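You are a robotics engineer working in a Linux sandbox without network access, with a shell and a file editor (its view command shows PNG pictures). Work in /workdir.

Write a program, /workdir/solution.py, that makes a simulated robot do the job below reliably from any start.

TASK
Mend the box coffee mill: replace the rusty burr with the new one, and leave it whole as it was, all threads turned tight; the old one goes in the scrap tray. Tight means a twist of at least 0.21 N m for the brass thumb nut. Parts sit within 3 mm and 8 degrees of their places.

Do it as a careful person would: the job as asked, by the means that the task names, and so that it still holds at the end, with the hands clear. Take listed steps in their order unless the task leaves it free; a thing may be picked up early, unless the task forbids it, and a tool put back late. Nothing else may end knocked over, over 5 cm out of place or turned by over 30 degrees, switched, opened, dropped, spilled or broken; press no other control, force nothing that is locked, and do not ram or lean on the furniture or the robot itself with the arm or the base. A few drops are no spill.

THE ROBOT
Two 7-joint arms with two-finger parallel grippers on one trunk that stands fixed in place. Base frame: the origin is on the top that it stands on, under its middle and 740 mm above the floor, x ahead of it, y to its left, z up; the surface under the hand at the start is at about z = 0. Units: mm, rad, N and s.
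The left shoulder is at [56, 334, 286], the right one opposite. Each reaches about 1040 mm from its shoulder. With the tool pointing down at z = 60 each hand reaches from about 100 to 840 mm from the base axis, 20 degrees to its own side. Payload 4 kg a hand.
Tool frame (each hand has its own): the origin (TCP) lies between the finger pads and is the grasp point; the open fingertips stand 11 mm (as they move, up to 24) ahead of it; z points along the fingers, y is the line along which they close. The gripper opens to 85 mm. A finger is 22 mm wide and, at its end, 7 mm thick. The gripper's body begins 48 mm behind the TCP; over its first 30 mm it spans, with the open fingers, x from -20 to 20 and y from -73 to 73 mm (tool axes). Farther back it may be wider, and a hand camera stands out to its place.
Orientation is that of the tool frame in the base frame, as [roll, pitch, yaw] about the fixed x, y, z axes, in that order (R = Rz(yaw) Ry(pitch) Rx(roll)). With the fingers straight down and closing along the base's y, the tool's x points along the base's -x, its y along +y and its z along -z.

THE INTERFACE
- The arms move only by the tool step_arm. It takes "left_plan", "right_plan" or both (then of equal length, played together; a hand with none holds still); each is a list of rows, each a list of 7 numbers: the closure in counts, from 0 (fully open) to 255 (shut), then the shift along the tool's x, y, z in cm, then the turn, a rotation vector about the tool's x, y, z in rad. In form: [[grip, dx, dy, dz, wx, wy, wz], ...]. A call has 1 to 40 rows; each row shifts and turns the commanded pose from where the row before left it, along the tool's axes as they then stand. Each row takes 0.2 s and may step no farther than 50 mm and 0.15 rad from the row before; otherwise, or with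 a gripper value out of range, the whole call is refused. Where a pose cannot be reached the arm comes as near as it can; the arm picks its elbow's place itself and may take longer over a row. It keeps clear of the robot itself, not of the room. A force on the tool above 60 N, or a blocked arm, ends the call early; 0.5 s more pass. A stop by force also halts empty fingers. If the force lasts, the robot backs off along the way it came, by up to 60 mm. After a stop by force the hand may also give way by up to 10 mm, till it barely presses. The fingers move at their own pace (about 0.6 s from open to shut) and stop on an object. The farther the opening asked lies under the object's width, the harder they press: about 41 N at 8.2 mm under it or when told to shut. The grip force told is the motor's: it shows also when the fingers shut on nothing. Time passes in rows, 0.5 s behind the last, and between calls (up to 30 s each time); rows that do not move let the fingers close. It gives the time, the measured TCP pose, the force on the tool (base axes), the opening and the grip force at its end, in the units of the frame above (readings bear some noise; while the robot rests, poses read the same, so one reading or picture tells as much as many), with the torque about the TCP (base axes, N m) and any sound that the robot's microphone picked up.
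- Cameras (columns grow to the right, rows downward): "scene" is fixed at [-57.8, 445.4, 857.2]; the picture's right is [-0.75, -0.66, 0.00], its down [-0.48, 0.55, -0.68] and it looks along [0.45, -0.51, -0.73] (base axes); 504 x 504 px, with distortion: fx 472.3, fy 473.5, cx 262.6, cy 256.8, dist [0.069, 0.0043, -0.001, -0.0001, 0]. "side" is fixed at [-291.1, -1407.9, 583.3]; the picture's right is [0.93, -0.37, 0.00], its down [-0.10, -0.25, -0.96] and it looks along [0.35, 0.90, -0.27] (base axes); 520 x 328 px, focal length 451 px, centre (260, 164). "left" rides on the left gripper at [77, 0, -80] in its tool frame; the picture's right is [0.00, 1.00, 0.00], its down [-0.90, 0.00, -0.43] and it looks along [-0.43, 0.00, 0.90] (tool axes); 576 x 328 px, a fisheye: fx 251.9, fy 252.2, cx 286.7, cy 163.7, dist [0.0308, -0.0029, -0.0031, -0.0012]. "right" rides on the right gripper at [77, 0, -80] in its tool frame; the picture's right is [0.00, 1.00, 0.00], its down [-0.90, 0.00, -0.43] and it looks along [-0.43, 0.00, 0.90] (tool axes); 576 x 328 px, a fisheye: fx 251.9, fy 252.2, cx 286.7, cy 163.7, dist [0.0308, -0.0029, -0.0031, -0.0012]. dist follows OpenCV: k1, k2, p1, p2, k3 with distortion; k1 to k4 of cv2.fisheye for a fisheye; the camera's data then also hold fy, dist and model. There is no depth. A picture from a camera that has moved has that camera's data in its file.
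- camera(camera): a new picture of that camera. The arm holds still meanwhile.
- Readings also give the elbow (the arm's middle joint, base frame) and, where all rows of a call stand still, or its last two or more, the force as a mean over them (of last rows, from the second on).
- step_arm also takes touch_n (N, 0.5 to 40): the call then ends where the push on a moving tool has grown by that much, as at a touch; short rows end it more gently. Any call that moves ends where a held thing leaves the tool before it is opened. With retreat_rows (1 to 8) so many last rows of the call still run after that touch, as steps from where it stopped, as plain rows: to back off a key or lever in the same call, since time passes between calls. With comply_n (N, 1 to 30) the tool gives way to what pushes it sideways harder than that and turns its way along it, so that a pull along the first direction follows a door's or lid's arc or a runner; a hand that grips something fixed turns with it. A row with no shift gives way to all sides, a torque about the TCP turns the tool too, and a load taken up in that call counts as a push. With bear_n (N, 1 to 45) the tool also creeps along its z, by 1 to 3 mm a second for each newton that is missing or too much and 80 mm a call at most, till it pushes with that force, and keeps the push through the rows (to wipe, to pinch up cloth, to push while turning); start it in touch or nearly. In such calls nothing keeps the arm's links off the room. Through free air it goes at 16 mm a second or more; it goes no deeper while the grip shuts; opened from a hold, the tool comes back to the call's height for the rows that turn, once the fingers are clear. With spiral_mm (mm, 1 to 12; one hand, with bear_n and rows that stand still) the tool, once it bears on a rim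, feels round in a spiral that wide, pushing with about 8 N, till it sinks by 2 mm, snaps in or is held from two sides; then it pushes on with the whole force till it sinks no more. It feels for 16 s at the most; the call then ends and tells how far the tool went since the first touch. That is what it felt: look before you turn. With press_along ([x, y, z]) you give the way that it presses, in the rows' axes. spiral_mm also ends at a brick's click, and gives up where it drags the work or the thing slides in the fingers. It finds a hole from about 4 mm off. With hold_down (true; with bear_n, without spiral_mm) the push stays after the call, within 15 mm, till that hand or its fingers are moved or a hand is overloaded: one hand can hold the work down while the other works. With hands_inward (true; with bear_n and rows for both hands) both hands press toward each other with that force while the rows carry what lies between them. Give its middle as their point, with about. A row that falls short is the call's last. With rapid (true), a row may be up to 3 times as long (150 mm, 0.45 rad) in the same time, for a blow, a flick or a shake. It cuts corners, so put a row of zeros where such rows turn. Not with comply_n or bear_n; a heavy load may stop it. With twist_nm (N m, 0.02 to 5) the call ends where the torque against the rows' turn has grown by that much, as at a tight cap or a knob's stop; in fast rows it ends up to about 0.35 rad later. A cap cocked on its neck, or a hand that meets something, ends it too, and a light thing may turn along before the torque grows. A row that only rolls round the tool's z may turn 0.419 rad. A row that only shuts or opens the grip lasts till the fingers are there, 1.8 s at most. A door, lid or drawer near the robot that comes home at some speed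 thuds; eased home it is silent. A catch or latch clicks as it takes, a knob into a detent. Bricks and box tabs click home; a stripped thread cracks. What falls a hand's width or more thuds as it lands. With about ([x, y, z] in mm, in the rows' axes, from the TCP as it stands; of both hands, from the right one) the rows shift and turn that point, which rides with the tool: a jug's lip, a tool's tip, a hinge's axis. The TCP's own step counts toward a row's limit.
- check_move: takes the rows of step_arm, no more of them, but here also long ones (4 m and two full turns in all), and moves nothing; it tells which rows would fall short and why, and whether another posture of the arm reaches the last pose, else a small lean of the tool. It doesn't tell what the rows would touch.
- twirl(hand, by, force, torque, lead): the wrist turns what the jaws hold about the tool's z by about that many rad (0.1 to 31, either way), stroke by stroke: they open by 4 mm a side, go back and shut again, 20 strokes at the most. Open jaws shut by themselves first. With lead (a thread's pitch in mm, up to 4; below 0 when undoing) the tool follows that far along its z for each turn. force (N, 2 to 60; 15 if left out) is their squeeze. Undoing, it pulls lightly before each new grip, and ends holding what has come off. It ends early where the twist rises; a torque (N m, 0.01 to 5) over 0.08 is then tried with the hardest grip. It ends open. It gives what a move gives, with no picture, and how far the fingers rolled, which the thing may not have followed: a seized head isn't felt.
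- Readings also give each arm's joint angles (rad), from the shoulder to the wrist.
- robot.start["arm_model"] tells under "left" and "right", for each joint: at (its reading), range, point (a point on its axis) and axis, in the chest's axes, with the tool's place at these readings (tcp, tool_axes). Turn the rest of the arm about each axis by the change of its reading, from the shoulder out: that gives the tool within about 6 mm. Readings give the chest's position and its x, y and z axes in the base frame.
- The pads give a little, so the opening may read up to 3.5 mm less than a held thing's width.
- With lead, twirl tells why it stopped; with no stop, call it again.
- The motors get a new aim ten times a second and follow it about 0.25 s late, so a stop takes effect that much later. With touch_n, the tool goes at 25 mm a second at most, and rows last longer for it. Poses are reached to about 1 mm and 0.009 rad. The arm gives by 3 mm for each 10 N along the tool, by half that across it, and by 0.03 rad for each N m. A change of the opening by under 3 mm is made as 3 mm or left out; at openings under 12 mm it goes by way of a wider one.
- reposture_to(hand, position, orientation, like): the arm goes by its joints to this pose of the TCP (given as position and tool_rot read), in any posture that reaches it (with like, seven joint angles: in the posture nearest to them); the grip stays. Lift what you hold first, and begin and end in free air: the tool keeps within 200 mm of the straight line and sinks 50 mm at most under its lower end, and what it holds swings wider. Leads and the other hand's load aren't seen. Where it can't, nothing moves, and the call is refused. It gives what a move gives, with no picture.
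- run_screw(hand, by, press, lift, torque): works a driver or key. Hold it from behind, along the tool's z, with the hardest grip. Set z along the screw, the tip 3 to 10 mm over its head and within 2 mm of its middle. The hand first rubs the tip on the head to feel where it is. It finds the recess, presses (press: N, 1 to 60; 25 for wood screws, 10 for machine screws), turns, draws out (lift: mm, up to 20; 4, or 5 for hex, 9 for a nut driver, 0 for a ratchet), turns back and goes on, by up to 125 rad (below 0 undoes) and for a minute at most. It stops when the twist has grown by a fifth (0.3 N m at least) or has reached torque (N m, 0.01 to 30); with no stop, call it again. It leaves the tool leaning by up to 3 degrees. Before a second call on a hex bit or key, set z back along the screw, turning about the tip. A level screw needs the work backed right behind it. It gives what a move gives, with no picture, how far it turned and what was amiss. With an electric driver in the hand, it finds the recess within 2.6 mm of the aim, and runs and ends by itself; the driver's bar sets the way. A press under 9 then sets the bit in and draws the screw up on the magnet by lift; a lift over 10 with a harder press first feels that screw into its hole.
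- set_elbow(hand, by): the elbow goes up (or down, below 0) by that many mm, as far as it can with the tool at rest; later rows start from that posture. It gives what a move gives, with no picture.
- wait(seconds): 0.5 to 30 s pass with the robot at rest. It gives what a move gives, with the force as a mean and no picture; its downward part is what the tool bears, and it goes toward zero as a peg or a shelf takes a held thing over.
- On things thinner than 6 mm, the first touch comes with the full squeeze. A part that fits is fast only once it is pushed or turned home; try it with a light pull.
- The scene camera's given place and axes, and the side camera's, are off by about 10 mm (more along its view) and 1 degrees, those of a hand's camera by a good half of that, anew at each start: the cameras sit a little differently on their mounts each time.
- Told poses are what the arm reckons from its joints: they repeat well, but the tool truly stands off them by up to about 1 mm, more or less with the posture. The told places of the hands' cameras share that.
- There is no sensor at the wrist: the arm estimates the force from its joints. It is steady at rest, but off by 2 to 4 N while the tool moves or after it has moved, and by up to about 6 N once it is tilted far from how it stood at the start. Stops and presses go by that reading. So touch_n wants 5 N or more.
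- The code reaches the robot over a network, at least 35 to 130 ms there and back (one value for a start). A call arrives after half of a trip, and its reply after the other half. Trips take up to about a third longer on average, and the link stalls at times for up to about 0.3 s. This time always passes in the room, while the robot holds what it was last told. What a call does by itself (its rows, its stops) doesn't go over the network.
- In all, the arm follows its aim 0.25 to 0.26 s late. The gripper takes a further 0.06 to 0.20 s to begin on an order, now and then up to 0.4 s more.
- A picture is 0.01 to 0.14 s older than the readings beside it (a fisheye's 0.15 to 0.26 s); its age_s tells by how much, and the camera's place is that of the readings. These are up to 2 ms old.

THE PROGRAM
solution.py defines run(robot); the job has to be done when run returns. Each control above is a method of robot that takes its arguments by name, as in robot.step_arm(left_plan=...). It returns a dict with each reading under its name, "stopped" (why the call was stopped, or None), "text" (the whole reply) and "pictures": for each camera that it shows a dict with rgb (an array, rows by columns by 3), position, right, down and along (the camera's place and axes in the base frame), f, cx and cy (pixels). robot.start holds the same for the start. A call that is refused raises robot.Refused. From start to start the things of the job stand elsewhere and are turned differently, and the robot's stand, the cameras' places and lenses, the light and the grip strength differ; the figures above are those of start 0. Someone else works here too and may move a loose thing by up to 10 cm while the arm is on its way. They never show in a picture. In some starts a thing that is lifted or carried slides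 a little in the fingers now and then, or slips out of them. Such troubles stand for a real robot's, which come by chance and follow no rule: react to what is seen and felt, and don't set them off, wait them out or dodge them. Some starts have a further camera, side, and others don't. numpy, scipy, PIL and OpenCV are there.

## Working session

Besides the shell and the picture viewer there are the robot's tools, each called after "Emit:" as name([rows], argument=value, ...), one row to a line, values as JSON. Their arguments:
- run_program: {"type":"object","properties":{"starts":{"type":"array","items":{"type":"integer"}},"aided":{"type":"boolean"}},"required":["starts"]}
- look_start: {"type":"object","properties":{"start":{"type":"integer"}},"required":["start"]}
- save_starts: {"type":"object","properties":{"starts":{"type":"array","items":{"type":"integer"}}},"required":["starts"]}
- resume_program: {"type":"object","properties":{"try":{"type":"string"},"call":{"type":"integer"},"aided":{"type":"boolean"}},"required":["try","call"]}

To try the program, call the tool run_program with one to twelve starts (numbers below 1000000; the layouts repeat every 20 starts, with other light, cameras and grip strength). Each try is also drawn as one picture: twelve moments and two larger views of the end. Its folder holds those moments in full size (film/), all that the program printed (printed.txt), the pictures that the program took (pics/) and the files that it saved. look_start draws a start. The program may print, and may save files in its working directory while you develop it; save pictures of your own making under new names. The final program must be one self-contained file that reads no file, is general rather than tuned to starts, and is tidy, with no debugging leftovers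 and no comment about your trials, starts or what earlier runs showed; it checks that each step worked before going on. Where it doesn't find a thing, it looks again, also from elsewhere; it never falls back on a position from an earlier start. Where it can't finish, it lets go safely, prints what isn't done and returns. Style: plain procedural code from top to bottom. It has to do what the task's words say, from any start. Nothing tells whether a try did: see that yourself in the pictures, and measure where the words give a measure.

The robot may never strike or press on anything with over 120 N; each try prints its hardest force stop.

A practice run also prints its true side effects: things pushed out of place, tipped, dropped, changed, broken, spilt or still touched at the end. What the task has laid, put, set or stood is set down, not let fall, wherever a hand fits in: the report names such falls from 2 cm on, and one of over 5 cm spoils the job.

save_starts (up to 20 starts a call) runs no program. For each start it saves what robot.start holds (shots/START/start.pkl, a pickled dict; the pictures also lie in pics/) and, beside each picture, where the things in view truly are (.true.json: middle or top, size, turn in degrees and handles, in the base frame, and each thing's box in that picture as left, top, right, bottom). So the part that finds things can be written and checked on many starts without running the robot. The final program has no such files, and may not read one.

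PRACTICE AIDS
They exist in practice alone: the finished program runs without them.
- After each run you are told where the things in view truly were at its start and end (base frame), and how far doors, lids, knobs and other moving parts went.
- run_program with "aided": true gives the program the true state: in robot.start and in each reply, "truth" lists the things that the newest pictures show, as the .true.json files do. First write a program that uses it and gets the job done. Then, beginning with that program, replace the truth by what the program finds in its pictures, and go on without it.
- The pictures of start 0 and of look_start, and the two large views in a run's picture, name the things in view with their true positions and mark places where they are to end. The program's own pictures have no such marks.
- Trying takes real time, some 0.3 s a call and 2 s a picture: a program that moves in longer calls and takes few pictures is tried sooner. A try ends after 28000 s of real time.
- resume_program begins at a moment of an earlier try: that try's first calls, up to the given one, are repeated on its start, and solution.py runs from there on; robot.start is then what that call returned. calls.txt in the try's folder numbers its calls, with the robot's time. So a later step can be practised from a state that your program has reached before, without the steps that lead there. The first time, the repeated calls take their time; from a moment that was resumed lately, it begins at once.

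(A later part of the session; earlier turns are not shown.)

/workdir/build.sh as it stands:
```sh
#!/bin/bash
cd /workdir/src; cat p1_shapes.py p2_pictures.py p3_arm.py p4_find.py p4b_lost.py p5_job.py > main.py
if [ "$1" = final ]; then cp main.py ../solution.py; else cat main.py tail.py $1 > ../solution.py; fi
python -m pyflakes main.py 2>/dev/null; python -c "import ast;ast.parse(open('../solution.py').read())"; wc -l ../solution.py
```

```bash
cd /workdir && cat src/p3_arm.py
```

```text
# ---------------------------------------------------------------- the arm

SHOULDER = np.array([60.0, -335.0, 286.0])
LEFT_SHOULDER = SHOULDER * [1, -1, 1]
UPPER_ARM, FOREARM, HAND = 421.0, 314.0, 310.0
STILL = [0.0] * 6


class Slipped(Exception):
    """The held part has left the fingers."""


class Stuck(Exception):
    """The job cannot go on."""


def tool_axes(yaw, lean):
    """Fingers down, turned by yaw about the vertical and leaning so that the camera comes over them."""
    return turn('z', yaw) @ np.diag([-1.0, 1, -1]) @ turn('y', lean)


def tool_pose(hand='right'):
    position, angles = S['read'][hand + '_position'], S['read'][hand + '_tool_rot']
    return np.array(position), Rotation.from_euler('xyz', angles).as_matrix()


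def held_pose(tool=None):
    position, axes = tool or tool_pose()
    return position + axes @ S['grasp'][0], axes @ S['grasp'][1]


def send(rows, **options):
    """Play rows and keep track of the commanded pose. Tells whether they ran to their end."""
    closure = int(np.clip(round((85.2 - S['opening']) * 3), 0, 255))
    plan = [[closure, *map(float, row)] for row in rows]
    reply = S['read'] = S['robot'].step_arm(right_plan=plan, **options)
    (position, axes), swing = S['aim'], 0.0
    for row in rows:
        turned = axes @ Rotation.from_rotvec(row[3:]).as_matrix()
        swing += wrap(heading(turned[:, 1]) - heading(axes[:, 1]))
        position, axes = position + axes @ row[:3] * 10, turned
    whole = not reply['stopped'] and 'out of reach' not in reply['text']
    if whole and 'bear_n' not in options:
        S['aim'] = position, axes
    else:
        S['aim'], S['fixes'] = tool_pose(), 0
    midway = S['yaw'] + swing / 2
    S['yaw'] = midway + wrap(heading(S['aim'][1][:, 1]) - 90 - midway)
    S['lean'] = np.degrees(np.arctan2(S['aim'][1][2, 0], -S['aim'][1][2, 2]))
    if S['held'] and reply['right_width'] < S['held_width'] - 3:
        S['at'][S['held']], S['held'] = held_pose(), None
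        raise Slipped()
    return whole


def trim_aim():
    """In free air, average the measured poses into the reckoned commanded one, which drifts at each stop."""
    (position, axes), (measured, measured_axes) = S['aim'], tool_pose()
    S['fixes'] += 1
    gain = 1.0 if np.linalg.norm(measured - position) > 2 else max(1 / (S['fixes'] + 0.5), 0.2)
    twist = Rotation.from_matrix(axes.T @ measured_axes).as_rotvec()
    S['aim'] = position + gain * (measured - position), axes @ Rotation.from_rotvec(gain * twist).as_matrix()


def stations(start, goal, pace):
    """The (position, yaw, lean) after each row of a straight move at so many mm a row."""
    length, angle = np.linalg.norm(goal[0] - start[0]), np.hypot(goal[1] - start[1], goal[2] - start[2])
    count = int(max(length / pace, angle / 7.5)) + 1
    return [[a + (b - a) * (i + 1) / count for a, b in zip(start, goal)] for i in range(count)]


def move(*legs, **options):
    """Go along legs of (position, yaw, lean, mm a row) and come to rest. Tells whether it got there."""
    (position, axes), rows = S['aim'], []
    start = position, S['yaw'], S['lean']
    askew = Rotation.from_matrix(axes.T @ tool_axes(*start[1:])).as_rotvec()
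    if np.linalg.norm(askew) > 0.04:  # a stop may leave the tool tipped sideways
        rows, axes = [[0, 0, 0, *askew / 4]] * 4, tool_axes(*start[1:])
    for *goal, pace in legs:
        for point, yaw, lean in stations(start, goal, pace):
            turned = tool_axes(yaw, lean)
            rows.append([*axes.T @ (point - position) / 10, *Rotation.from_matrix(axes.T @ turned).as_rotvec()])
            position, axes = point, turned
        start = goal
    rows.append(STILL)
    whole = all(send(rows[i:i + 40], **options) for i in range(0, len(rows), 40))
    if whole and not options:
        trim_aim()
    return whole


def straight(position, pace, **options):
    return move((position, S['yaw'], S['lean'], pace), **options)


def roll(radians, **options):
    count = int(abs(radians) / 0.41) + 1
    return send([[0, 0, 0, 0, 0, radians / count]] * count, **options)


def set_opening(opening):
    S['opening'] = opening
    send([STILL])
    return S['read']['right_width']


def look():
    picture = S['robot'].camera(camera='right')['pictures']['right']
    return make_view(picture, tool_pose(), S['read']['right_width'])


def park_left_arm():
    position, axes = tool_pose('left')
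    way = np.array([350.0, 580, 400]) - position
    count = int(np.linalg.norm(way) / 45) + 1
    S['read'] = S['robot'].step_arm(left_plan=[[0, *map(float, axes.T @ way / count / 10), 0, 0, 0]] * count)


# ---------------------------------------------------------------- room to move

def things(*but):
    return [(SHAPES[name], pose) for name, pose in S['at'].items() if name not in but]


@lru_cache
def hand_points(opening):
    """Points on the hand at this opening, in the tool frame."""
    points = [all_edges(finger_shape(opening), spacing=4)[0]]
    for solid in HAND_BODY:
        ticks = [np.linspace(-half, half, int(half / (6 + solid['half'].min() / 4)) + 2) for half in solid['half']]
        points.append(placed(solid['pose'], np.stack(np.meshgrid(*ticks), axis=-1).reshape(-1, 3)))
    return np.vstack(points)


def room(points, *but):
    """How far the points keep from the known things and from whatever stands behind the board."""
    behind = np.maximum(S['far_edge'] + 10 + 0.3 * points[:, 2] - points[:, 0], points[:, 2] - 290).min()
    near = [(shape, pose, points[np.linalg.norm(points - pose[0], axis=1) < 200]) for shape, pose in things(*but)]
    return min([behind] + [distance(*entry).min() for entry in near if len(entry[2])])


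RISES = (0, 8, 16, 28, 50, 80, 120, 160)


def room_above(points, *but):
    """The room that the points have on their way straight up."""
    return min(room(points + rise * UP, *but) for rise in RISES)


def hand_room(station, opening, *but, least=-np.inf):
    """The hand's room at a (position, yaw, lean) and straight above it, or the first gap found under the least."""
    shape, axes, gap = finger_shape(opening) + HAND_BODY, tool_axes(*station[1:]), np.inf
    edges = np.vstack([placed(pose, OUTLINES[name]) for name, pose in S['at'].items() if name not in but]
                      or [-1000 * UP])
    for rise in RISES:
        tool = station[0] + rise * UP, axes
        gap = min(gap, room(placed(tool, hand_points(opening)), *but))
        gap = gap if gap < least else min(gap, distance(shape, tool, edges).min())
        if gap < least:
            break
    return gap


def reachable(position, yaw, lean, slack=0):
    """Whether the wrist is within the arm's reach and stays bent, wherever the elbow goes; a straight one may flip."""
    along = tool_axes(yaw, lean)[:, 2]
    wrist = position - HAND * along
    span = np.linalg.norm(wrist - SHOULDER)
    from_body = min(apart(position, [0, 0]) - 130, apart(wrist, [0, 0]) - 150, apart(wrist, LEFT_SHOULDER) - 210)
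    if min(span - 280, 712 - span, from_body, 370 - wrist[1]) < -slack:
        return False
    forearm = np.arccos((FOREARM ** 2 + span ** 2 - UPPER_ARM ** 2) / (2 * FOREARM * span))
    return 10 - slack / 3 < np.degrees(np.arccos(along @ (wrist - SHOULDER) / span) - forearm) < 105


def approachable(position, yaw, lean):
    """Whether the hand can come straight down to a station."""
    return reachable(position, yaw, lean) and reachable(position + 60 * UP, yaw, lean)


def hand_yaws(position, wanted, step=10.0):
    """The yaws that the wrist can take at a position, a step apart, the nearest to the wanted one first."""
    top = min(heading(position - SHOULDER) - 25, 40)
    yaws = wanted + step * np.arange(-36, 37)
    return sorted(yaws[(yaws < top) & (yaws > top - 295)], key=lambda yaw: abs(yaw - wanted))


def tool_at(point, yaw, lean, offset):
    """The (position, yaw, lean) of the tool that brings an offset in its own frame to the point."""
    return point - tool_axes(yaw, lean) @ offset, yaw, lean


def best_yaw(point, yaws, lean, offset, opening, *but):
    """The first of the yaws that is in reach and leaves the hand enough room, else the roomiest."""
    best = -np.inf, None
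    for yaw in yaws:
        position = tool_at(point, yaw, lean, offset)[0]
        if approachable(position, yaw, lean):
            gap = hand_room((position, yaw, lean), opening, *but)
            best = max(best, (min(gap, 8) - 0.04 * abs(yaw - yaws[0]), yaw), key=lambda entry: entry[0])
            if gap > 8:
                break
    if best[1] is None:
        raise Stuck(f'the place {point[:2].round()} is out of reach')
    return best[1]


def ways_across(position, yaw, lean, lowest):
    """Level ways to over a position: straight, turning first or last, upright, or turning where there is room."""
    now = S['aim'][0], S['yaw'], S['lean']
    higher = [lowest + rise for rise in (15, 40, 80, 130, 180, 240) if lowest + rise < 330]
    for z in [lowest] + higher + [z for z in (260, 220, 180) if position[2] < z < now[0][2]]:
        here, there = at_height(now[0], z), at_height(position, z)
        start, end = [now] * int(z < now[0][2]) + [(here, *now[1:])], (there, yaw, lean)
        yield [*start, end]
        yield [*start, (here, yaw, lean), end]
        yield [*start, (there, *now[1:]), end]
        if not S['held'] or z > 200:
            yield [*start, (here, S['yaw'], 0), (there, yaw, 0), end]
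        if z > 200:
            middle = at_height(AHEAD, z)
            yield [*start, (middle, S['yaw'], 0), (middle, yaw, 0), end]


def way_is_free(points, way):
    passed = [station for start, goal in zip(way, way[1:]) for station in stations(start, goal, 20)][:-1]
    return (all(reachable(*station, slack=15) for station in passed)
            and all(room(placed((at, tool_axes(yaw, lean)), points)) > 9 for at, yaw, lean in passed))


def twisted():
    """Whether the arm has wound itself into a posture in which its joints soon come to their ends."""
    joints = S['read']['right_joint angles']
    return joints[0] > 2.3 or joints[1] < -0.5 or joints[5] < 0


def untwist():
    """High over the board, bring the arm back into its plain posture, with the elbow up."""
    straight(at_height(S['aim'][0], 340), 25)
    orientation = Rotation.from_matrix(tool_axes(-90, 0)).as_euler('xyz').tolist()
    for shift in ([0, 0], [100, -100], [100, 100]):
        try:
            S['read'] = S['robot'].reposture_to(hand='right', position=[*(AHEAD[:2] + shift).tolist(), 360.0],
                                                orientation=orientation, like=[0.9, 0.2, 0, 1.5, 0, 1.5, 0.7])
        except S['robot'].Refused:
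            continue
        S['aim'], S['fixes'] = tool_pose(), 0
        S.update(yaw=wrap(heading(S['aim'][1][:, 1])) - 90, lean=0.0)
        return


def travel(position, yaw, lean):
    """Go up, across by the lowest way that is free and in reach, and down."""
    points = hand_points(round(max(S['opening'], S['read']['right_width'])))
    if S['held']:
        points = np.vstack([points, placed(S['grasp'], OUTLINES[S['held']])])
    rising, pace = (15, 35) if S['held'] else (35, 40)
    for attempt in range(3):
        if attempt == 2 or (twisted() and not S['held']):
            untwist()
        lowest = max(S['aim'][0][2], position[2])
        ways = list(ways_across(position, yaw, lean, max(lowest, 230) if attempt else lowest))
        detour = next(way for way in ways if len(way) == 4 and way[0][0][2] > 200)
        way = detour if attempt == 1 else next((way for way in ways if way_is_free(points, way)), detour)
        if move((*way[0], rising), *[(*corner, pace) for corner in way[1:]], (position, yaw, lean, pace)):
            if attempt or S['held'] or not twisted():
                return
        else:
            move((at_height(S['aim'][0], way[0][0][2]), S['yaw'], S['lean'], rising))
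            move((*way[0], pace))
    raise Stuck(f'the way to {position.round()} is barred')
```

```bash
cd /workdir && ./build.sh slips.py && ls runs | tail -4 && cat tr
```

```text
1912 ../solution.py
032_start196
032_start197
032_start198
032_start199
#!/bin/bash
# tr run_dir from_pattern lines
sed -n "/$2/,\$p" runs/$1/trace.txt | grep -E '^\[[0-9]+\|' | grep -v -E "travel|look_round|> put_down|> approach|< approach|free_spot|spot_tray|> hunt|> pick_up|> set_aside|< set_aside|> rescue|< rescue.*True|check_mill  True|roll  |bear  " | sed 's/np.float64//g; s/np.int64//g; s/array//g; s/  */ /g' | cut -c1-170 | head -${3:-40}
```

Emit:
run_program(starts=[163], aided=true)

```text
start 163: the program ran to its end; ended at 1043 s after 442 calls; force stops 0; side effects: none; picture: runs/033_start163/film.png
truly, at the start (base frame, mm): new burr middle [204.0, 53.0, 20.0], turned -123.0 degrees; grinding ring middle [265.0, 180.0, 79.0], turned -90.0 degrees; brass hopper middle [265.0, 180.0, 110.0], turned -90.0 degrees; spacer sleeve middle [265.0, 180.0, 118.0], turned -90.0 degrees; crank handle middle [265.0, 166.0, 149.0], turned -90.0 degrees; brass thumb nut middle [265.0, 180.0, 157.0], turned -90.0 degrees; rusty burr middle [265.0, 180.0, 78.0], turned -90.0 degrees; scrap tray inside top [227.0, -93.0, 12.0], turned 70.0 degrees; box coffee mill leaflet middle [554.0, 159.0, 133.0], turned -91.0 degrees; box mill body middle [265.0, 180.0, 84.0], turned -90.0 degrees; box mill drawer middle [258.0, 180.0, 31.0], slid to 0.0 (shut 0.0, open 60.0); scrap tray middle [227.0, -93.0, 20.0], turned 70.0 degrees; green board middle [285.0, 180.0, 4.0], turned -90.0 degrees
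truly, at the end (base frame, mm): new burr middle [264.0, 179.0, 78.0], turned 105.0 degrees; grinding ring middle [264.0, 179.0, 79.0], turned -90.0 degrees; brass hopper middle [265.0, 179.0, 110.0], turned -90.0 degrees; spacer sleeve middle [265.0, 179.0, 118.0], turned -87.0 degrees; crank handle middle [265.0, 166.0, 148.0], turned -90.0 degrees; brass thumb nut middle [265.0, 179.0, 156.0], turned 101.0 degrees; rusty burr middle [227.0, -94.0, 24.0], turned -89.0 degrees; scrap tray inside top [227.0, -93.0, 12.0], turned 70.0 degrees; scrap tray middle [227.0, -93.0, 20.0], turned 70.0 degrees; blue napkin middle [284.0, -371.0, 25.0], its own corners [[300.0, -339.0, 1.0], [394.0, -379.0, 1.0], [316.0, -320.0, 36.0], [164.0, -352.0, 30.0]], 18% lying open; box mill body middle [265.0, 179.0, 84.0], turned -89.0 degrees; box mill drawer middle [258.0, 179.0, 31.0], slid to 0.0 (shut 0.0, open 60.0); green board middle [285.0, 180.0, 4.0], turned -90.0 degrees
truly, parts that move: box mill drawer slides from 0 (shut) to 60 (open) mm: 0 at the start, 0 to 0 on the way, 0 at the end
[3|-1] TODO [('in', 'nut'), ('off', 'crank'), ('in', 'new burr')]
[179|10] FELL crank off r 12 [ -0.1 -13.2 148. ] tilt 4
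[316|24] FELL new burr in r 44 [  39.9 -127.6   23. ] tilt 117
[567|55] FELL nut in r 11 [ 18.3   6.  114. ] tilt 90
The mill is mended, its nut turned tight with 0.61 N m, and the old burr is in the scrap tray.
[1043|92] end real 1829
```

```bash
cd /workdir && ./build.sh final
```

```text
1798 ../solution.py
```

Emit:
run_program(starts=[204,206,209,210,211,212,214,215,220,233,243,259])

```text
start 204: the program ran to its end; ended at 973 s after 411 calls; force stops 0; side effects: none; picture: runs/034_start204/film.png
truly, at the start (base frame, mm): new burr middle [210.0, 97.0, 20.0], turned -49.0 degrees; grinding ring middle [265.0, 230.0, 79.0], turned -90.0 degrees; brass hopper middle [265.0, 230.0, 110.0], turned -90.0 degrees; spacer sleeve middle [265.0, 230.0, 118.0], turned -90.0 degrees; crank handle middle [265.0, 216.0, 149.0], turned -90.0 degrees; brass thumb nut middle [265.0, 230.0, 157.0], turned -90.0 degrees; scrap tray inside top [305.0, -100.0, 12.0], turned -90.0 degrees; scrap tray middle [305.0, -100.0, 20.0], turned -90.0 degrees; box coffee mill leaflet middle [550.0, 230.0, 133.0], turned -90.0 degrees; box mill body middle [265.0, 230.0, 84.0], turned -90.0 degrees; box mill drawer middle [258.0, 230.0, 31.0], slid to 0.0 (shut 0.0, open 60.0); green board middle [285.0, 230.0, 4.0], turned -90.0 degrees; blue napkin middle [284.0, -321.0, 25.0], its own corners [[300.0, -289.0, 1.0], [394.0, -329.0, 1.0], [316.0, -270.0, 36.0], [164.0, -302.0, 30.0]], 18% lying open
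truly, at the end (base frame, mm): new burr middle [264.0, 230.0, 78.0], turned -128.0 degrees; grinding ring middle [264.0, 230.0, 79.0], turned -84.0 degrees; brass hopper middle [264.0, 229.0, 110.0], turned -87.0 degrees; spacer sleeve middle [265.0, 230.0, 118.0], turned -105.0 degrees; crank handle middle [265.0, 217.0, 148.0], turned -87.0 degrees; brass thumb nut middle [265.0, 230.0, 156.0], turned -169.0 degrees; rusty burr middle [306.0, -101.0, 24.0], turned -80.0 degrees; scrap tray inside top [305.0, -100.0, 12.0], turned -90.0 degrees; scrap tray middle [305.0, -100.0, 20.0], turned -90.0 degrees; blue napkin middle [284.0, -321.0, 25.0], its own corners [[300.0, -289.0, 1.0], [394.0, -329.0, 1.0], [316.0, -270.0, 36.0], [164.0, -302.0, 30.0]], 18% lying open; box mill body middle [265.0, 230.0, 84.0], turned -90.0 degrees; box mill drawer middle [258.0, 230.0, 31.0], slid to 0.0 (shut 0.0, open 60.0); green board middle [285.0, 230.0, 4.0], turned -90.0 degrees
truly, parts that move: box mill drawer slides from 0 (shut) to 60 (open) mm: 0 at the start, 0 to 0 on the way, 0 at the end
The new burr slipped out of the fingers.
The sleeve slipped out of the fingers.
The crank slipped out of the fingers.
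The nut slipped out of the fingers.
The mill is mended, its nut turned tight with 0.55 N m, and the old burr is in the scrap tray.

start 206: the program ran to its end; ended at 272 s after 101 calls; force stops 0; side effects: mill nut on the floor; picture: runs/034_start206/film.png
truly, at the start (base frame, mm): new burr middle [206.0, -70.0, 20.0], turned 160.0 degrees; grinding ring middle [265.0, 180.0, 79.0], turned -90.0 degrees; brass hopper middle [265.0, 180.0, 110.0], turned -90.0 degrees; spacer sleeve middle [265.0, 180.0, 118.0], turned -90.0 degrees; crank handle middle [265.0, 166.0, 149.0], turned -90.0 degrees; brass thumb nut middle [265.0, 180.0, 157.0], turned -90.0 degrees; scrap tray inside top [305.0, -150.0, 12.0], turned -90.0 degrees; scrap tray middle [305.0, -150.0, 20.0], turned -90.0 degrees; box coffee mill leaflet middle [558.0, 231.0, 133.0], turned -90.0 degrees; box mill body middle [265.0, 180.0, 84.0], turned -90.0 degrees; box mill drawer middle [258.0, 180.0, 31.0], slid to 0.0 (shut 0.0, open 60.0); green board middle [285.0, 180.0, 4.0], turned -90.0 degrees
truly, at the end (base frame, mm): new burr middle [206.0, -70.0, 20.0], turned 160.0 degrees; grinding ring middle [265.0, 180.0, 79.0], turned -90.0 degrees; brass hopper middle [265.0, 180.0, 110.0], turned -90.0 degrees; spacer sleeve middle [265.0, 180.0, 118.0], turned -90.0 degrees; crank handle middle [265.0, 166.0, 148.0], turned -90.0 degrees; brass thumb nut middle [-150.0, -1078.0, -726.0], turned -129.0 degrees; scrap tray inside top [305.0, -150.0, 12.0], turned -90.0 degrees; scrap tray middle [305.0, -150.0, 20.0], turned -90.0 degrees; blue napkin middle [284.0, -371.0, 25.0], its own corners [[300.0, -339.0, 1.0], [394.0, -379.0, 1.0], [316.0,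 -320.0, 36.0], [164.0, -352.0, 30.0]], 18% lying open
truly, parts that move: box mill drawer slides from 0 (shut) to 60 (open) mm: 0 at the start, 0 to 0 on the way, 0 at the end
The nut slipped out of the fingers.
Not done, from taking the mill apart on: the nut is not to be seen

start 209: the program ran to its end; ended at 596 s after 297 calls; force stops 0; side effects: none; picture: runs/034_start209/film.png
truly, at the start (base frame, mm): new burr middle [191.0, 29.0, 20.0], turned -14.0 degrees; grinding ring middle [265.0, 180.0, 79.0], turned -90.0 degrees; brass hopper middle [265.0, 180.0, 110.0], turned -90.0 degrees; spacer sleeve middle [265.0, 180.0, 118.0], turned -90.0 degrees; crank handle middle [265.0, 166.0, 149.0], turned -90.0 degrees; brass thumb nut middle [265.0, 180.0, 157.0], turned -90.0 degrees; scrap tray inside top [305.0, -150.0, 12.0], turned -90.0 degrees; scrap tray middle [305.0, -150.0, 20.0], turned -90.0 degrees; box coffee mill leaflet middle [557.0, 175.0, 133.0], turned -88.0 degrees; box mill body middle [265.0, 180.0, 84.0], turned -90.0 degrees; box mill drawer middle [258.0, 180.0, 31.0], slid to 0.0 (shut 0.0, open 60.0); green board middle [285.0, 180.0, 4.0], turned -90.0 degrees
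truly, at the end (base frame, mm): new burr middle [264.0, 181.0, 78.0], turned -34.0 degrees; grinding ring middle [264.0, 181.0, 79.0], turned -91.0 degrees; brass hopper middle [264.0, 181.0, 110.0], turned -90.0 degrees; spacer sleeve middle [265.0, 181.0, 118.0], turned -90.0 degrees; crank handle middle [265.0, 167.0, 148.0], turned -91.0 degrees; brass thumb nut middle [265.0, 181.0, 156.0], turned 8.0 degrees; rusty burr middle [306.0, -151.0, 24.0], turned -80.0 degrees; scrap tray inside top [305.0, -150.0, 12.0], turned -90.0 degrees; scrap tray middle [305.0, -150.0, 20.0], turned -90.0 degrees; blue napkin middle [284.0, -371.0, 25.0], its own corners [[300.0, -339.0, 1.0], [394.0, -379.0, 1.0], [316.0, -320.0, 36.0], [164.0, -352.0, 30.0]], 18% lying open; box mill body middle [265.0, 181.0, 84.0], turned -90.0 degrees; box mill drawer middle [258.0, 181.0, 31.0], slid to 0.0 (shut 0.0, open 60.0); green board middle [285.0, 180.0, 4.0], turned -90.0 degrees
truly, parts that move: box mill drawer slides from 0 (shut) to 60 (open) mm: 0 at the start, 0 to 0 on the way, 0 at the end
The mill is mended, its nut turned tight with 0.60 N m, and the old burr is in the scrap tray.

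start 210: the program ran to its end; ended at 597 s after 293 calls; force stops 0; side effects: none; picture: runs/034_start210/film.png
truly, at the start (base frame, mm): new burr middle [195.0, -30.0, 20.0], turned 23.0 degrees; grinding ring middle [265.0, 130.0, 79.0], turned -90.0 degrees; brass hopper middle [265.0, 130.0, 110.0], turned -90.0 degrees; spacer sleeve middle [265.0, 130.0, 118.0], turned -90.0 degrees; crank handle middle [265.0, 116.0, 149.0], turned -90.0 degrees; brass thumb nut middle [265.0, 130.0, 157.0], turned -90.0 degrees; rusty burr middle [265.0, 130.0, 78.0], turned -90.0 degrees; scrap tray inside top [227.0, -138.0, 12.0], turned -95.0 degrees; box coffee mill leaflet middle [550.0, 130.0, 133.0], turned -90.0 degrees; scrap tray middle [227.0, -138.0, 20.0], turned -95.0 degrees; box mill body middle [265.0, 130.0, 84.0], turned -90.0 degrees; box mill drawer middle [258.0, 130.0, 31.0], slid to 0.0 (shut 0.0, open 60.0); green board middle [285.0, 130.0, 4.0], turned -90.0 degrees; instant coffee jar lid middle [870.0, 320.0, 256.0], turned 180.0 degrees; coffee bean jar lid middle [870.0, 200.0, 256.0], turned 180.0 degrees; instant coffee jar middle [870.0, 320.0, 190.0], turned 180.0 degrees
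truly, at the end (base frame, mm): new burr middle [265.0, 130.0, 78.0], turned -58.0 degrees; grinding ring middle [266.0, 130.0, 79.0], turned -90.0 degrees; brass hopper middle [265.0, 129.0, 110.0], turned -89.0 degrees; spacer sleeve middle [265.0, 130.0, 118.0], turned -90.0 degrees; crank handle middle [265.0, 116.0, 148.0], turned -89.0 degrees; brass thumb nut middle [265.0, 129.0, 156.0], turned 27.0 degrees; rusty burr middle [229.0, -139.0, 24.0], turned -79.0 degrees; scrap tray inside top [227.0, -138.0, 12.0], turned -95.0 degrees; scrap tray middle [227.0, -138.0, 20.0], turned -95.0 degrees; blue napkin middle [284.0, -421.0, 25.0], its own corners [[300.0, -389.0, 1.0], [394.0, -429.0, 1.0], [316.0, -370.0, 36.0], [164.0, -402.0, 30.0]], 18% lying open; box mill body middle [265.0, 129.0, 84.0], turned -89.0 degrees; box mill drawer middle [258.0, 129.0, 31.0], slid to 0.0 (shut 0.0, open 60.0); green board middle [285.0, 130.0, 4.0], turned -90.0 degrees
truly, parts that move: box mill drawer slides from 0 (shut) to 60 (open) mm: 0 at the start, 0 to 0 on the way, 0 at the end
The mill is mended, its nut turned tight with 0.58 N m, and the old burr is in the scrap tray.

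start 211: the program ran to its end; ended at 626 s after 303 calls; force stops 0; side effects: none; picture: runs/034_start211/film.png
truly, at the start (base frame, mm): new burr middle [202.0, -157.0, 20.0], turned -64.0 degrees; grinding ring middle [265.0, 30.0, 79.0], turned -90.0 degrees; brass hopper middle [265.0, 30.0, 110.0], turned -90.0 degrees; spacer sleeve middle [265.0, 30.0, 118.0], turned -90.0 degrees; crank handle middle [265.0, 16.0, 149.0], turned -90.0 degrees; brass thumb nut middle [265.0, 30.0, 157.0], turned -90.0 degrees; rusty burr middle [265.0, 30.0, 78.0], turned -90.0 degrees; scrap tray inside top [222.0, -272.0, 12.0], turned 92.0 degrees; box coffee mill leaflet middle [559.0, 50.0, 133.0], turned -90.0 degrees; scrap tray middle [222.0, -272.0, 20.0], turned 92.0 degrees; coffee bean jar lid middle [870.0, 100.0, 256.0], turned 180.0 degrees; filter jug lid middle [880.0, -60.0, 393.0], turned 40.0 degrees; filter hopper middle [880.0, -60.0, 313.0], turned 40.0 degrees; coffee bean jar middle [870.0, 100.0, 190.0], turned 180.0 degrees; instant coffee jar lid middle [870.0, 220.0, 256.0], turned 180.0 degrees; blue napkin middle [284.0, -521.0, 25.0], its own corners [[300.0, -489.0, 1.0], [394.0, -529.0, 1.0], [316.0, -470.0, 36.0], [164.0, -502.0, 30.0]], 18% lying open
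truly, at the end (base frame, mm): new burr middle [264.0, 29.0, 78.0], turned -75.0 degrees; grinding ring middle [263.0, 28.0, 79.0], turned -106.0 degrees; brass hopper middle [264.0, 28.0, 110.0], turned -89.0 degrees; spacer sleeve middle [264.0, 29.0, 118.0], turned -88.0 degrees; crank handle middle [264.0, 15.0, 148.0], turned -88.0 degrees; brass thumb nut middle [264.0, 28.0, 156.0], turned 21.0 degrees; rusty burr middle [221.0, -273.0, 24.0], turned -67.0 degrees; scrap tray inside top [222.0, -272.0, 12.0], turned 92.0 degrees; scrap tray middle [222.0, -272.0, 20.0], turned 92.0 degrees; blue napkin middle [284.0, -521.0, 25.0], its own corners [[300.0, -489.0, 1.0], [394.0, -529.0, 1.0], [316.0, -470.0, 36.0], [164.0, -502.0, 30.0]], 18% lying open; box mill body middle [264.0, 28.0, 84.0], turned -87.0 degrees; box mill drawer middle [257.0, 28.0, 31.0], slid to 0.0 (shut 0.0, open 60.0); green board middle [285.0, 30.0, 4.0], turned -90.0 degrees
truly, parts that move: box mill drawer slides from 0 (shut) to 60 (open) mm: 0 at the start, 0 to 0 on the way, 0 at the end
The mill is mended, its nut turned tight with 0.48 N m, and the old burr is in the scrap tray.

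start 212: the program ran to its end; ended at 578 s after 296 calls; force stops 0; side effects: none; picture: runs/034_start212/film.png
truly, at the start (base frame, mm): new burr middle [183.0, -49.0, 20.0], turned -168.0 degrees; grinding ring middle [265.0, 230.0, 79.0], turned -90.0 degrees; brass hopper middle [265.0, 230.0, 110.0], turned -90.0 degrees; spacer sleeve middle [265.0, 230.0, 118.0], turned -90.0 degrees; crank handle middle [265.0, 216.0, 149.0], turned -90.0 degrees; brass thumb nut middle [265.0, 230.0, 157.0], turned -90.0 degrees; scrap tray inside top [305.0, -100.0, 12.0], turned -90.0 degrees; box coffee mill leaflet middle [562.0, 213.0, 133.0], turned -91.0 degrees; scrap tray middle [305.0, -100.0, 20.0], turned -90.0 degrees; box mill body middle [265.0, 230.0, 84.0], turned -90.0 degrees; box mill drawer middle [258.0, 230.0, 31.0], slid to 0.0 (shut 0.0, open 60.0); green board middle [285.0, 230.0, 4.0], turned -90.0 degrees
truly, at the end (base frame, mm): new burr middle [267.0, 229.0, 78.0], turned 171.0 degrees; grinding ring middle [267.0, 231.0, 79.0], turned -69.0 degrees; brass hopper middle [268.0, 229.0, 110.0], turned -89.0 degrees; spacer sleeve middle [268.0, 229.0, 118.0], turned -89.0 degrees; crank handle middle [268.0, 216.0, 148.0], turned -88.0 degrees; brass thumb nut middle [268.0, 229.0, 156.0], turned 66.0 degrees; rusty burr middle [304.0, -101.0, 24.0], turned -77.0 degrees; scrap tray inside top [305.0, -100.0, 12.0], turned -90.0 degrees; scrap tray middle [305.0, -100.0, 20.0], turned -90.0 degrees; blue napkin middle [284.0, -321.0, 25.0], its own corners [[300.0, -289.0, 1.0], [394.0, -329.0, 1.0], [316.0, -270.0, 36.0], [164.0, -302.0, 30.0]], 18% lying open; box mill body middle [268.0, 229.0,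 84.0], turned -88.0 degrees; box mill drawer middle [261.0, 228.0, 31.0], slid to 0.0 (shut 0.0, open 60.0); green board middle [285.0, 230.0, 4.0], turned -90.0 degrees
truly, parts that move: box mill drawer slides from 0 (shut) to 60 (open) mm: 0 at the start, 0 to 0 on the way, 0 at the end
The mill is mended, its nut turned tight with 0.49 N m, and the old burr is in the scrap tray.

start 214: the program ran to its end; ended at 582 s after 285 calls; force stops 0; side effects: none; picture: runs/034_start214/film.png
truly, at the start (base frame, mm): new burr middle [202.0, -86.0, 20.0], turned -19.0 degrees; grinding ring middle [265.0, 180.0, 79.0], turned -90.0 degrees; brass hopper middle [265.0, 180.0, 110.0], turned -90.0 degrees; spacer sleeve middle [265.0, 180.0, 118.0], turned -90.0 degrees; crank handle middle [265.0, 166.0, 149.0], turned -90.0 degrees; brass thumb nut middle [265.0, 180.0, 157.0], turned -90.0 degrees; rusty burr middle [265.0, 180.0, 78.0], turned -90.0 degrees; scrap tray inside top [305.0, -150.0, 12.0], turned -90.0 degrees; box coffee mill leaflet middle [556.0, 177.0, 133.0], turned -89.0 degrees; scrap tray middle [305.0, -150.0, 20.0], turned -90.0 degrees; box mill body middle [265.0, 180.0, 84.0], turned -90.0 degrees; box mill drawer middle [258.0, 180.0, 31.0], slid to 0.0 (shut 0.0, open 60.0); instant coffee jar lid middle [870.0, 370.0, 256.0], turned 180.0 degrees
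truly, at the end (base frame, mm): new burr middle [264.0, 181.0, 78.0], turned -29.0 degrees; grinding ring middle [263.0, 181.0, 79.0], turned -89.0 degrees; brass hopper middle [264.0, 180.0, 110.0], turned -91.0 degrees; spacer sleeve middle [265.0, 180.0, 118.0], turned -90.0 degrees; crank handle middle [264.0, 167.0, 148.0], turned -91.0 degrees; brass thumb nut middle [265.0, 180.0, 156.0], turned 28.0 degrees; rusty burr middle [304.0, -152.0, 24.0], turned -79.0 degrees; scrap tray inside top [305.0, -150.0, 12.0], turned -90.0 degrees; scrap tray middle [305.0, -150.0, 20.0], turned -90.0 degrees; blue napkin middle [284.0, -371.0, 25.0], its own corners [[300.0, -339.0, 1.0], [394.0, -379.0, 1.0], [316.0, -320.0, 36.0], [164.0, -352.0, 30.0]], 18% lying open; box mill body middle [265.0, 180.0, 84.0], turned -90.0 degrees; box mill drawer middle [258.0, 180.0, 31.0], slid to 0.0 (shut 0.0, open 60.0); green board middle [285.0, 180.0, 4.0], turned -90.0 degrees
truly, parts that move: box mill drawer slides from 0 (shut) to 60 (open) mm: 0 at the start, 0 to 0 on the way, 0 at the end
The mill is mended, its nut turned tight with 0.68 N m, and the old burr is in the scrap tray.

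start 215: the program ran to its end; ended at 612 s after 292 calls; force stops 0; side effects: none; picture: runs/034_start215/film.png
truly, at the start (base frame, mm): new burr middle [237.0, 59.0, 20.0], turned -39.0 degrees; grinding ring middle [315.0, 230.0, 79.0], turned -90.0 degrees; brass hopper middle [315.0, 230.0, 110.0], turned -90.0 degrees; spacer sleeve middle [315.0, 230.0, 118.0], turned -90.0 degrees; crank handle middle [315.0, 216.0, 149.0], turned -90.0 degrees; brass thumb nut middle [315.0, 230.0, 157.0], turned -90.0 degrees; scrap tray inside top [350.0, -16.0, 12.0], turned -145.0 degrees; scrap tray middle [350.0, -16.0, 20.0], turned -145.0 degrees; box mill body middle [315.0, 230.0, 84.0], turned -90.0 degrees; box mill drawer middle [308.0, 230.0, 31.0], slid to 0.0 (shut 0.0, open 60.0); box coffee mill leaflet middle [600.0, 230.0, 133.0], turned -90.0 degrees; green board middle [335.0, 230.0, 4.0], turned -90.0 degrees
truly, at the end (base frame, mm): new burr middle [316.0, 231.0, 78.0], turned -49.0 degrees; grinding ring middle [317.0, 231.0, 79.0], turned -85.0 degrees; brass hopper middle [317.0, 231.0, 110.0], turned -90.0 degrees; spacer sleeve middle [316.0, 231.0, 118.0], turned -90.0 degrees; crank handle middle [316.0, 217.0, 149.0], turned -90.0 degrees; brass thumb nut middle [316.0, 230.0, 156.0], turned 49.0 degrees; rusty burr middle [348.0, -15.0, 24.0], turned -89.0 degrees; scrap tray inside top [350.0, -16.0, 12.0], turned -145.0 degrees; scrap tray middle [350.0, -16.0, 20.0], turned -145.0 degrees; blue napkin middle [334.0, -321.0, 25.0], its own corners [[350.0, -289.0, 1.0], [444.0, -329.0, 1.0], [366.0, -270.0, 36.0], [214.0, -302.0, 30.0]], 18% lying open; box mill body middle [316.0, 230.0, 84.0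], turned -89.0 degrees; box mill drawer middle [309.0, 230.0, 31.0], slid to 0.0 (shut 0.0, open 60.0); green board middle [335.0, 230.0, 4.0], turned -90.0 degrees; box coffee mill leaflet middle [600.0, 230.0, 133.0], turned -90.0 degrees
truly, parts that move: box mill drawer slides from 0 (shut) to 60 (open) mm: 0 at the start, 0 to 0 on the way, 0 at the end
The mill is mended, its nut turned tight with 0.49 N m, and the old burr is in the scrap tray.

start 220: the program ran to its end; ended at 590 s after 293 calls; force stops 0; side effects: none; picture: runs/034_start220/film.png
truly, at the start (base frame, mm): new burr middle [254.0, -111.0, 20.0], turned -8.0 degrees; grinding ring middle [315.0, 130.0, 79.0], turned -90.0 degrees; brass hopper middle [315.0, 130.0, 110.0], turned -90.0 degrees; spacer sleeve middle [315.0, 130.0, 118.0], turned -90.0 degrees; crank handle middle [315.0, 116.0, 149.0], turned -90.0 degrees; brass thumb nut middle [315.0, 130.0, 157.0], turned -90.0 degrees; rusty burr middle [315.0, 130.0, 78.0], turned -90.0 degrees; scrap tray inside top [355.0, -200.0, 12.0], turned -90.0 degrees; box coffee mill leaflet middle [606.0, 127.0, 133.0], turned -89.0 degrees; box mill body middle [315.0, 130.0, 84.0], turned -90.0 degrees; scrap tray middle [355.0, -200.0, 20.0], turned -90.0 degrees; box mill drawer middle [308.0, 130.0, 31.0], slid to 0.0 (shut 0.0, open 60.0); green board middle [335.0, 130.0, 4.0], turned -90.0 degrees
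truly, at the end (base frame, mm): new burr middle [315.0, 130.0, 78.0], turned -9.0 degrees; grinding ring middle [315.0, 129.0, 79.0], turned -89.0 degrees; brass hopper middle [315.0, 129.0, 110.0], turned -90.0 degrees; spacer sleeve middle [315.0, 130.0, 118.0], turned -91.0 degrees; crank handle middle [315.0, 116.0, 148.0], turned -91.0 degrees; brass thumb nut middle [315.0, 130.0, 156.0], turned 21.0 degrees; rusty burr middle [353.0, -202.0, 24.0], turned -79.0 degrees; scrap tray inside top [355.0, -200.0, 12.0], turned -90.0 degrees; scrap tray middle [355.0, -200.0, 20.0], turned -90.0 degrees; blue napkin middle [334.0, -421.0, 25.0], its own corners [[350.0, -389.0, 1.0], [444.0, -429.0, 1.0], [366.0, -370.0, 36.0], [214.0, -402.0, 30.0]], 18% lying open; box mill body middle [315.0, 130.0, 84.0], turned -90.0 degrees; box mill drawer middle [308.0, 130.0, 31.0], slid to 0.0 (shut 0.0, open 60.0); green board middle [335.0, 130.0, 4.0], turned -90.0 degrees
truly, parts that move: box mill drawer slides from 0 (shut) to 60 (open) mm: 0 at the start, 0 to 0 on the way, 0 at the end
The mill is mended, its nut turned tight with 0.48 N m, and the old burr is in the scrap tray.

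start 233: the program ran to its end; ended at 592 s after 299 calls; force stops 0; side effects: none; picture: runs/034_start233/film.png
truly, at the start (base frame, mm): new burr middle [195.0, -47.0, 20.0], turned -174.0 degrees; grinding ring middle [265.0, 130.0, 79.0], turned -90.0 degrees; brass hopper middle [265.0, 130.0, 110.0], turned -90.0 degrees; spacer sleeve middle [265.0, 130.0, 118.0], turned -90.0 degrees; crank handle middle [265.0, 116.0, 149.0], turned -90.0 degrees; brass thumb nut middle [265.0, 130.0, 157.0], turned -90.0 degrees; scrap tray inside top [305.0, -200.0, 12.0], turned -90.0 degrees; box mill body middle [265.0, 130.0, 84.0], turned -90.0 degrees; box mill drawer middle [258.0, 130.0, 31.0], slid to 0.0 (shut 0.0, open 60.0); box coffee mill leaflet middle [550.0, 130.0, 133.0], turned -90.0 degrees; green board middle [285.0, 130.0, 4.0], turned -90.0 degrees; scrap tray middle [305.0, -200.0, 20.0], turned -90.0 degrees
truly, at the end (base frame, mm): new burr middle [265.0, 131.0, 78.0], turned 175.0 degrees; grinding ring middle [266.0, 131.0, 79.0], turned -90.0 degrees; brass hopper middle [265.0, 131.0, 110.0], turned -91.0 degrees; spacer sleeve middle [265.0, 130.0, 118.0], turned -89.0 degrees; crank handle middle [265.0, 117.0, 148.0], turned -91.0 degrees; brass thumb nut middle [265.0, 130.0, 156.0], turned 30.0 degrees; rusty burr middle [306.0, -202.0, 24.0], turned -80.0 degrees; scrap tray inside top [305.0, -200.0, 12.0], turned -90.0 degrees; scrap tray middle [305.0, -200.0, 20.0], turned -90.0 degrees; blue napkin middle [284.0, -421.0, 25.0], its own corners [[300.0, -389.0, 1.0], [394.0, -429.0, 1.0], [316.0, -370.0, 36.0], [164.0, -402.0, 30.0]], 18% lying open; box mill body middle [265.0, 130.0,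 84.0], turned -90.0 degrees; box mill drawer middle [258.0, 130.0, 31.0], slid to 0.0 (shut 0.0, open 60.0); green board middle [285.0, 130.0, 4.0], turned -90.0 degrees
truly, parts that move: box mill drawer slides from 0 (shut) to 60 (open) mm: 0 at the start, 0 to 0 on the way, 0 at the end
The mill is mended, its nut turned tight with 0.53 N m, and the old burr is in the scrap tray.

start 243: the program ran to its end; ended at 580 s after 291 calls; force stops 0; side effects: none; picture: runs/034_start243/film.png
truly, at the start (base frame, mm): new burr middle [204.0, 53.0, 20.0], turned -123.0 degrees; grinding ring middle [265.0, 180.0, 79.0], turned -90.0 degrees; brass hopper middle [265.0, 180.0, 110.0], turned -90.0 degrees; spacer sleeve middle [265.0, 180.0, 118.0], turned -90.0 degrees; crank handle middle [265.0, 166.0, 149.0], turned -90.0 degrees; brass thumb nut middle [265.0, 180.0, 157.0], turned -90.0 degrees; rusty burr middle [265.0, 180.0, 78.0], turned -90.0 degrees; scrap tray inside top [227.0, -93.0, 12.0], turned 70.0 degrees; box coffee mill leaflet middle [554.0, 159.0, 133.0], turned -91.0 degrees; box mill body middle [265.0, 180.0, 84.0], turned -90.0 degrees; box mill drawer middle [258.0, 180.0, 31.0], slid to 0.0 (shut 0.0, open 60.0); green board middle [285.0, 180.0, 4.0], turned -90.0 degrees; scrap tray middle [227.0, -93.0, 20.0], turned 70.0 degrees
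truly, at the end (base frame, mm): new burr middle [264.0, 181.0, 78.0], turned -134.0 degrees; grinding ring middle [264.0, 180.0, 79.0], turned -85.0 degrees; brass hopper middle [264.0, 180.0, 110.0], turned -90.0 degrees; spacer sleeve middle [264.0, 180.0, 118.0], turned -91.0 degrees; crank handle middle [264.0, 167.0, 148.0], turned -91.0 degrees; brass thumb nut middle [264.0, 180.0, 156.0], turned 28.0 degrees; rusty burr middle [224.0, -92.0, 24.0], turned -90.0 degrees; scrap tray inside top [227.0, -93.0, 12.0], turned 70.0 degrees; scrap tray middle [227.0, -93.0, 20.0], turned 70.0 degrees; blue napkin middle [284.0, -371.0, 25.0], its own corners [[300.0, -339.0, 1.0], [394.0, -379.0, 1.0], [316.0, -320.0, 36.0], [164.0, -352.0, 30.0]], 18% lying open; box mill body middle [264.0, 180.0, 84.0], turned -90.0 degrees; box mill drawer middle [257.0, 180.0, 31.0], slid to 0.0 (shut 0.0, open 60.0); green board middle [285.0, 180.0, 4.0], turned -90.0 degrees; box coffee mill leaflet middle [554.0, 159.0, 133.0], turned -91.0 degrees
truly, parts that move: box mill drawer slides from 0 (shut) to 60 (open) mm: 0 at the start, 0 to 0 on the way, 0 at the end
The mill is mended, its nut turned tight with 0.52 N m, and the old burr is in the scrap tray.

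start 259: the program ran to its end; ended at 605 s after 298 calls; force stops 0; side effects: none; picture: runs/034_start259/film.png
truly, at the start (base frame, mm): new burr middle [237.0, -236.0, 20.0], turned 17.0 degrees; grinding ring middle [315.0, 30.0, 79.0], turned -90.0 degrees; brass hopper middle [315.0, 30.0, 110.0], turned -90.0 degrees; spacer sleeve middle [315.0, 30.0, 118.0], turned -90.0 degrees; crank handle middle [315.0, 16.0, 149.0], turned -90.0 degrees; brass thumb nut middle [315.0, 30.0, 157.0], turned -90.0 degrees; scrap tray inside top [355.0, -300.0, 12.0], turned -90.0 degrees; box coffee mill leaflet middle [609.0, 65.0, 133.0], turned -88.0 degrees; box mill body middle [315.0, 30.0, 84.0], turned -90.0 degrees; scrap tray middle [355.0, -300.0, 20.0], turned -90.0 degrees; box mill drawer middle [308.0, 30.0, 31.0], slid to 0.0 (shut 0.0, open 60.0); green board middle [335.0, 30.0, 4.0], turned -90.0 degrees
truly, at the end (base frame, mm): new burr middle [315.0, 30.0, 78.0], turned 17.0 degrees; grinding ring middle [315.0, 30.0, 79.0], turned -105.0 degrees; brass hopper middle [315.0, 30.0, 110.0], turned -87.0 degrees; spacer sleeve middle [315.0, 29.0, 118.0], turned -86.0 degrees; crank handle middle [316.0, 16.0, 148.0], turned -86.0 degrees; brass thumb nut middle [315.0, 29.0, 156.0], turned 20.0 degrees; rusty burr middle [355.0, -302.0, 24.0], turned -69.0 degrees; scrap tray inside top [355.0, -300.0, 12.0], turned -90.0 degrees; scrap tray middle [355.0, -300.0, 20.0], turned -90.0 degrees; blue napkin middle [334.0, -521.0, 25.0], its own corners [[350.0, -489.0, 1.0], [444.0, -529.0, 1.0], [366.0, -470.0, 36.0], [214.0, -502.0, 30.0]], 18% lying open; box mill body middle [315.0, 29.0, 84.0], turned -85.0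 degrees; box mill drawer middle [308.0, 29.0, 31.0], slid to 0.0 (shut 0.0, open 60.0); green board middle [335.0, 30.0, 4.0], turned -90.0 degrees
truly, parts that move: box mill drawer slides from 0 (shut) to 60 (open) mm: 0 at the start, 0 to 0 on the way, 0 at the end
The mill is mended, its nut turned tight with 0.44 N m, and the old burr is in the scrap tray.
```

View /workdir/runs/034_start206/film.png

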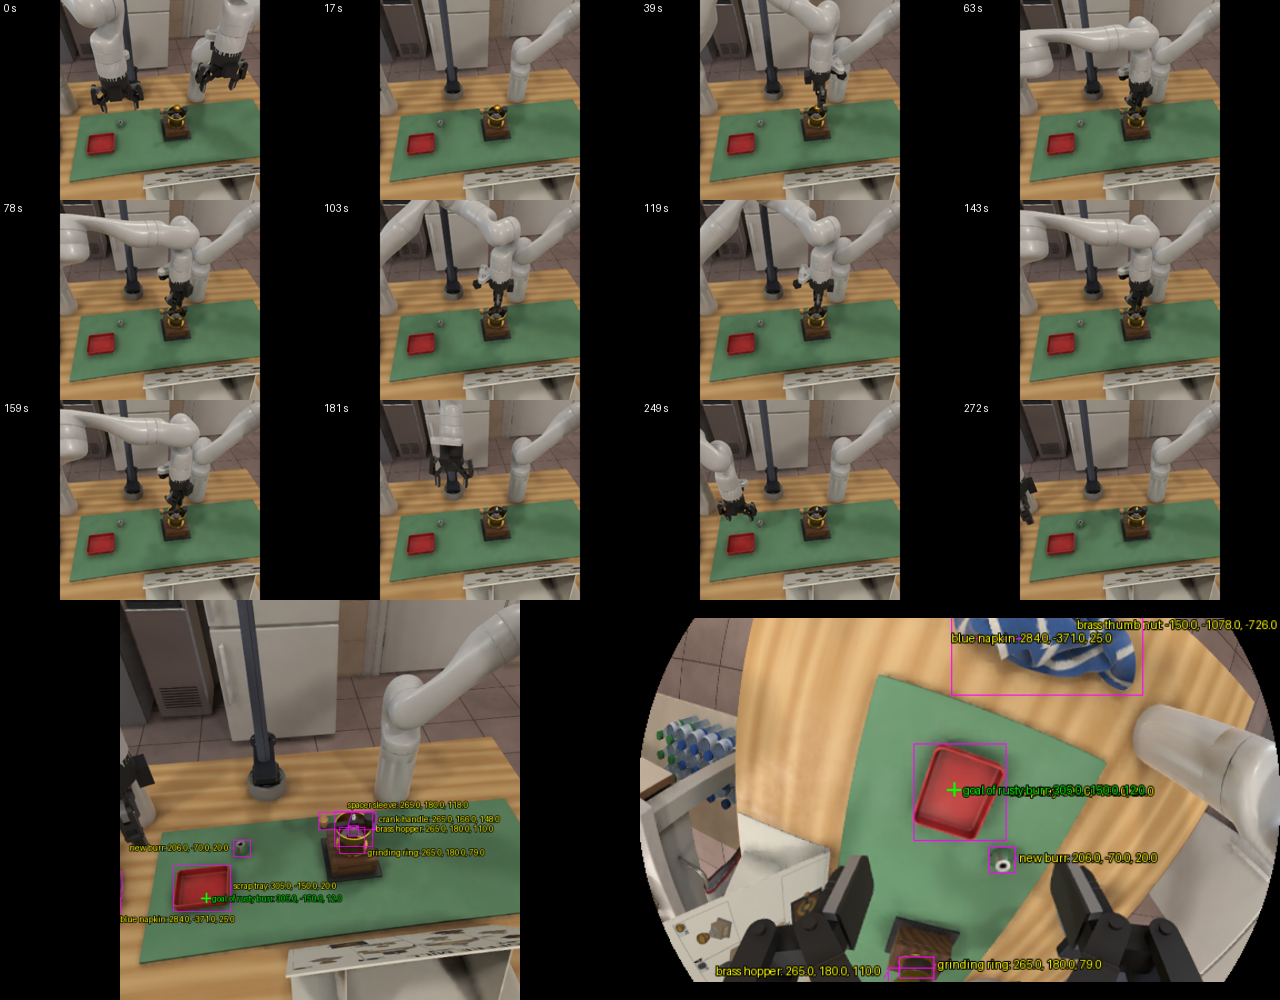

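```bash
cd /workdir && cp -r src bak/src_034 && ls runs/034_start206 runs/034_start206/pics runs/034_start206/film && sed -n 1,75p runs/034_start206/calls.txt | cut -c1-220
```

```text
runs/034_start206:
calls.txt
film
film.png
pics
printed.txt
solution.py

runs/034_start206/film:
00_0s.png
01_17s.png
02_39s.png
03_63s.png
04_78s.png
05_103s.png
06_119s.png
07_143s.png
08_159s.png
09_181s.png
10_249s.png
11_272s.png

runs/034_start206/pics:
000_left.json
000_left.png
000_right.json
000_right.png
000_scene.json
000_scene.png
000_side.json
000_side.png
006_right.json
006_right.png
009_right.json
009_right.png
011_right.json
011_right.png
014_right.json
014_right.png
017_right.json
017_right.png
019_right.json
019_right.png
022_right.json
022_right.png
024_right.json
024_right.png
027_right.json
027_right.png
092_right.json
092_right.png
095_right.json
095_right.png
097_right.json
097_right.png
099_right.json
099_right.png
102_right.json
102_right.png
104_right.json
104_right.png
107_right.json
107_right.png
109_right.json
109_right.png
112_right.json
112_right.png
114_right.json
114_right.png
116_right.json
116_right.png
119_right.json
119_right.png
121_right.json
121_right.png
123_right.json
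123_right.png
1 2.7 s step_arm
2 3.9 s step_arm
3 9.5 s reposture_to
4 13.1 s step_arm
5 13.2 s camera
6 16.7 s step_arm
7 16.7 s camera
8 19.9 s step_arm
9 19.9 s camera
10 24.2 s step_arm
11 24.3 s camera
12 32.2 s step_arm
13 32.2 s camera
14 36.3 s step_arm
15 36.4 s camera
16 39.1 s step_arm
17 39.2 s camera
18 43.1 s step_arm
19 43.1 s camera
20 52.4 s step_arm
21 52.5 s camera
22 55.0 s step_arm
23 56.6 s step_arm
24 57.4 s step_arm
25 62.6 s step_arm
26 63.6 s step_arm
27 64.6 s step_arm
28 70.0 s step_arm
29 71.0 s step_arm
30 72.2 s step_arm
31 72.9 s step_arm
32 78.3 s step_arm
33 79.1 s step_arm
34 80.1 s step_arm
35 81.5 s step_arm
36 86.8 s step_arm
37 87.8 s step_arm
38 88.8 s step_arm
39 89.5 s step_arm
40 94.8 s step_arm
41 95.9 s step_arm
42 97.7 s step_arm
43 102.9 s step_arm
44 103.9 s step_arm
45 105.4 s step_arm
46 106.2 s step_arm
47 111.4 s step_arm
48 112.3 s step_arm
49 113.5 s step_arm
50 118.8 s step_arm
51 119.8 s step_arm
52 121.0 s step_arm
53 121.8 s step_arm
54 127.0 s step_arm
55 128.0 s step_arm
56 129.8 s step_arm
57 134.9 s step_arm
58 135.9 s step_arm
59 136.9 s step_arm
60 137.7 s step_arm
61 142.9 s step_arm
62 143.8 s step_arm
63 145.2 s step_arm
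64 150.5 s step_arm
65 151.5 s step_arm
66 153.0 s step_arm
67 153.8 s step_arm
68 159.1 s step_arm
69 159.8 s step_arm
70 162.3 s step_arm
71 163.3 s step_arm
72 166.3 s step_arm
73 166.4 s camera
74 169.0 s step_arm
75 169.1 s camera
```

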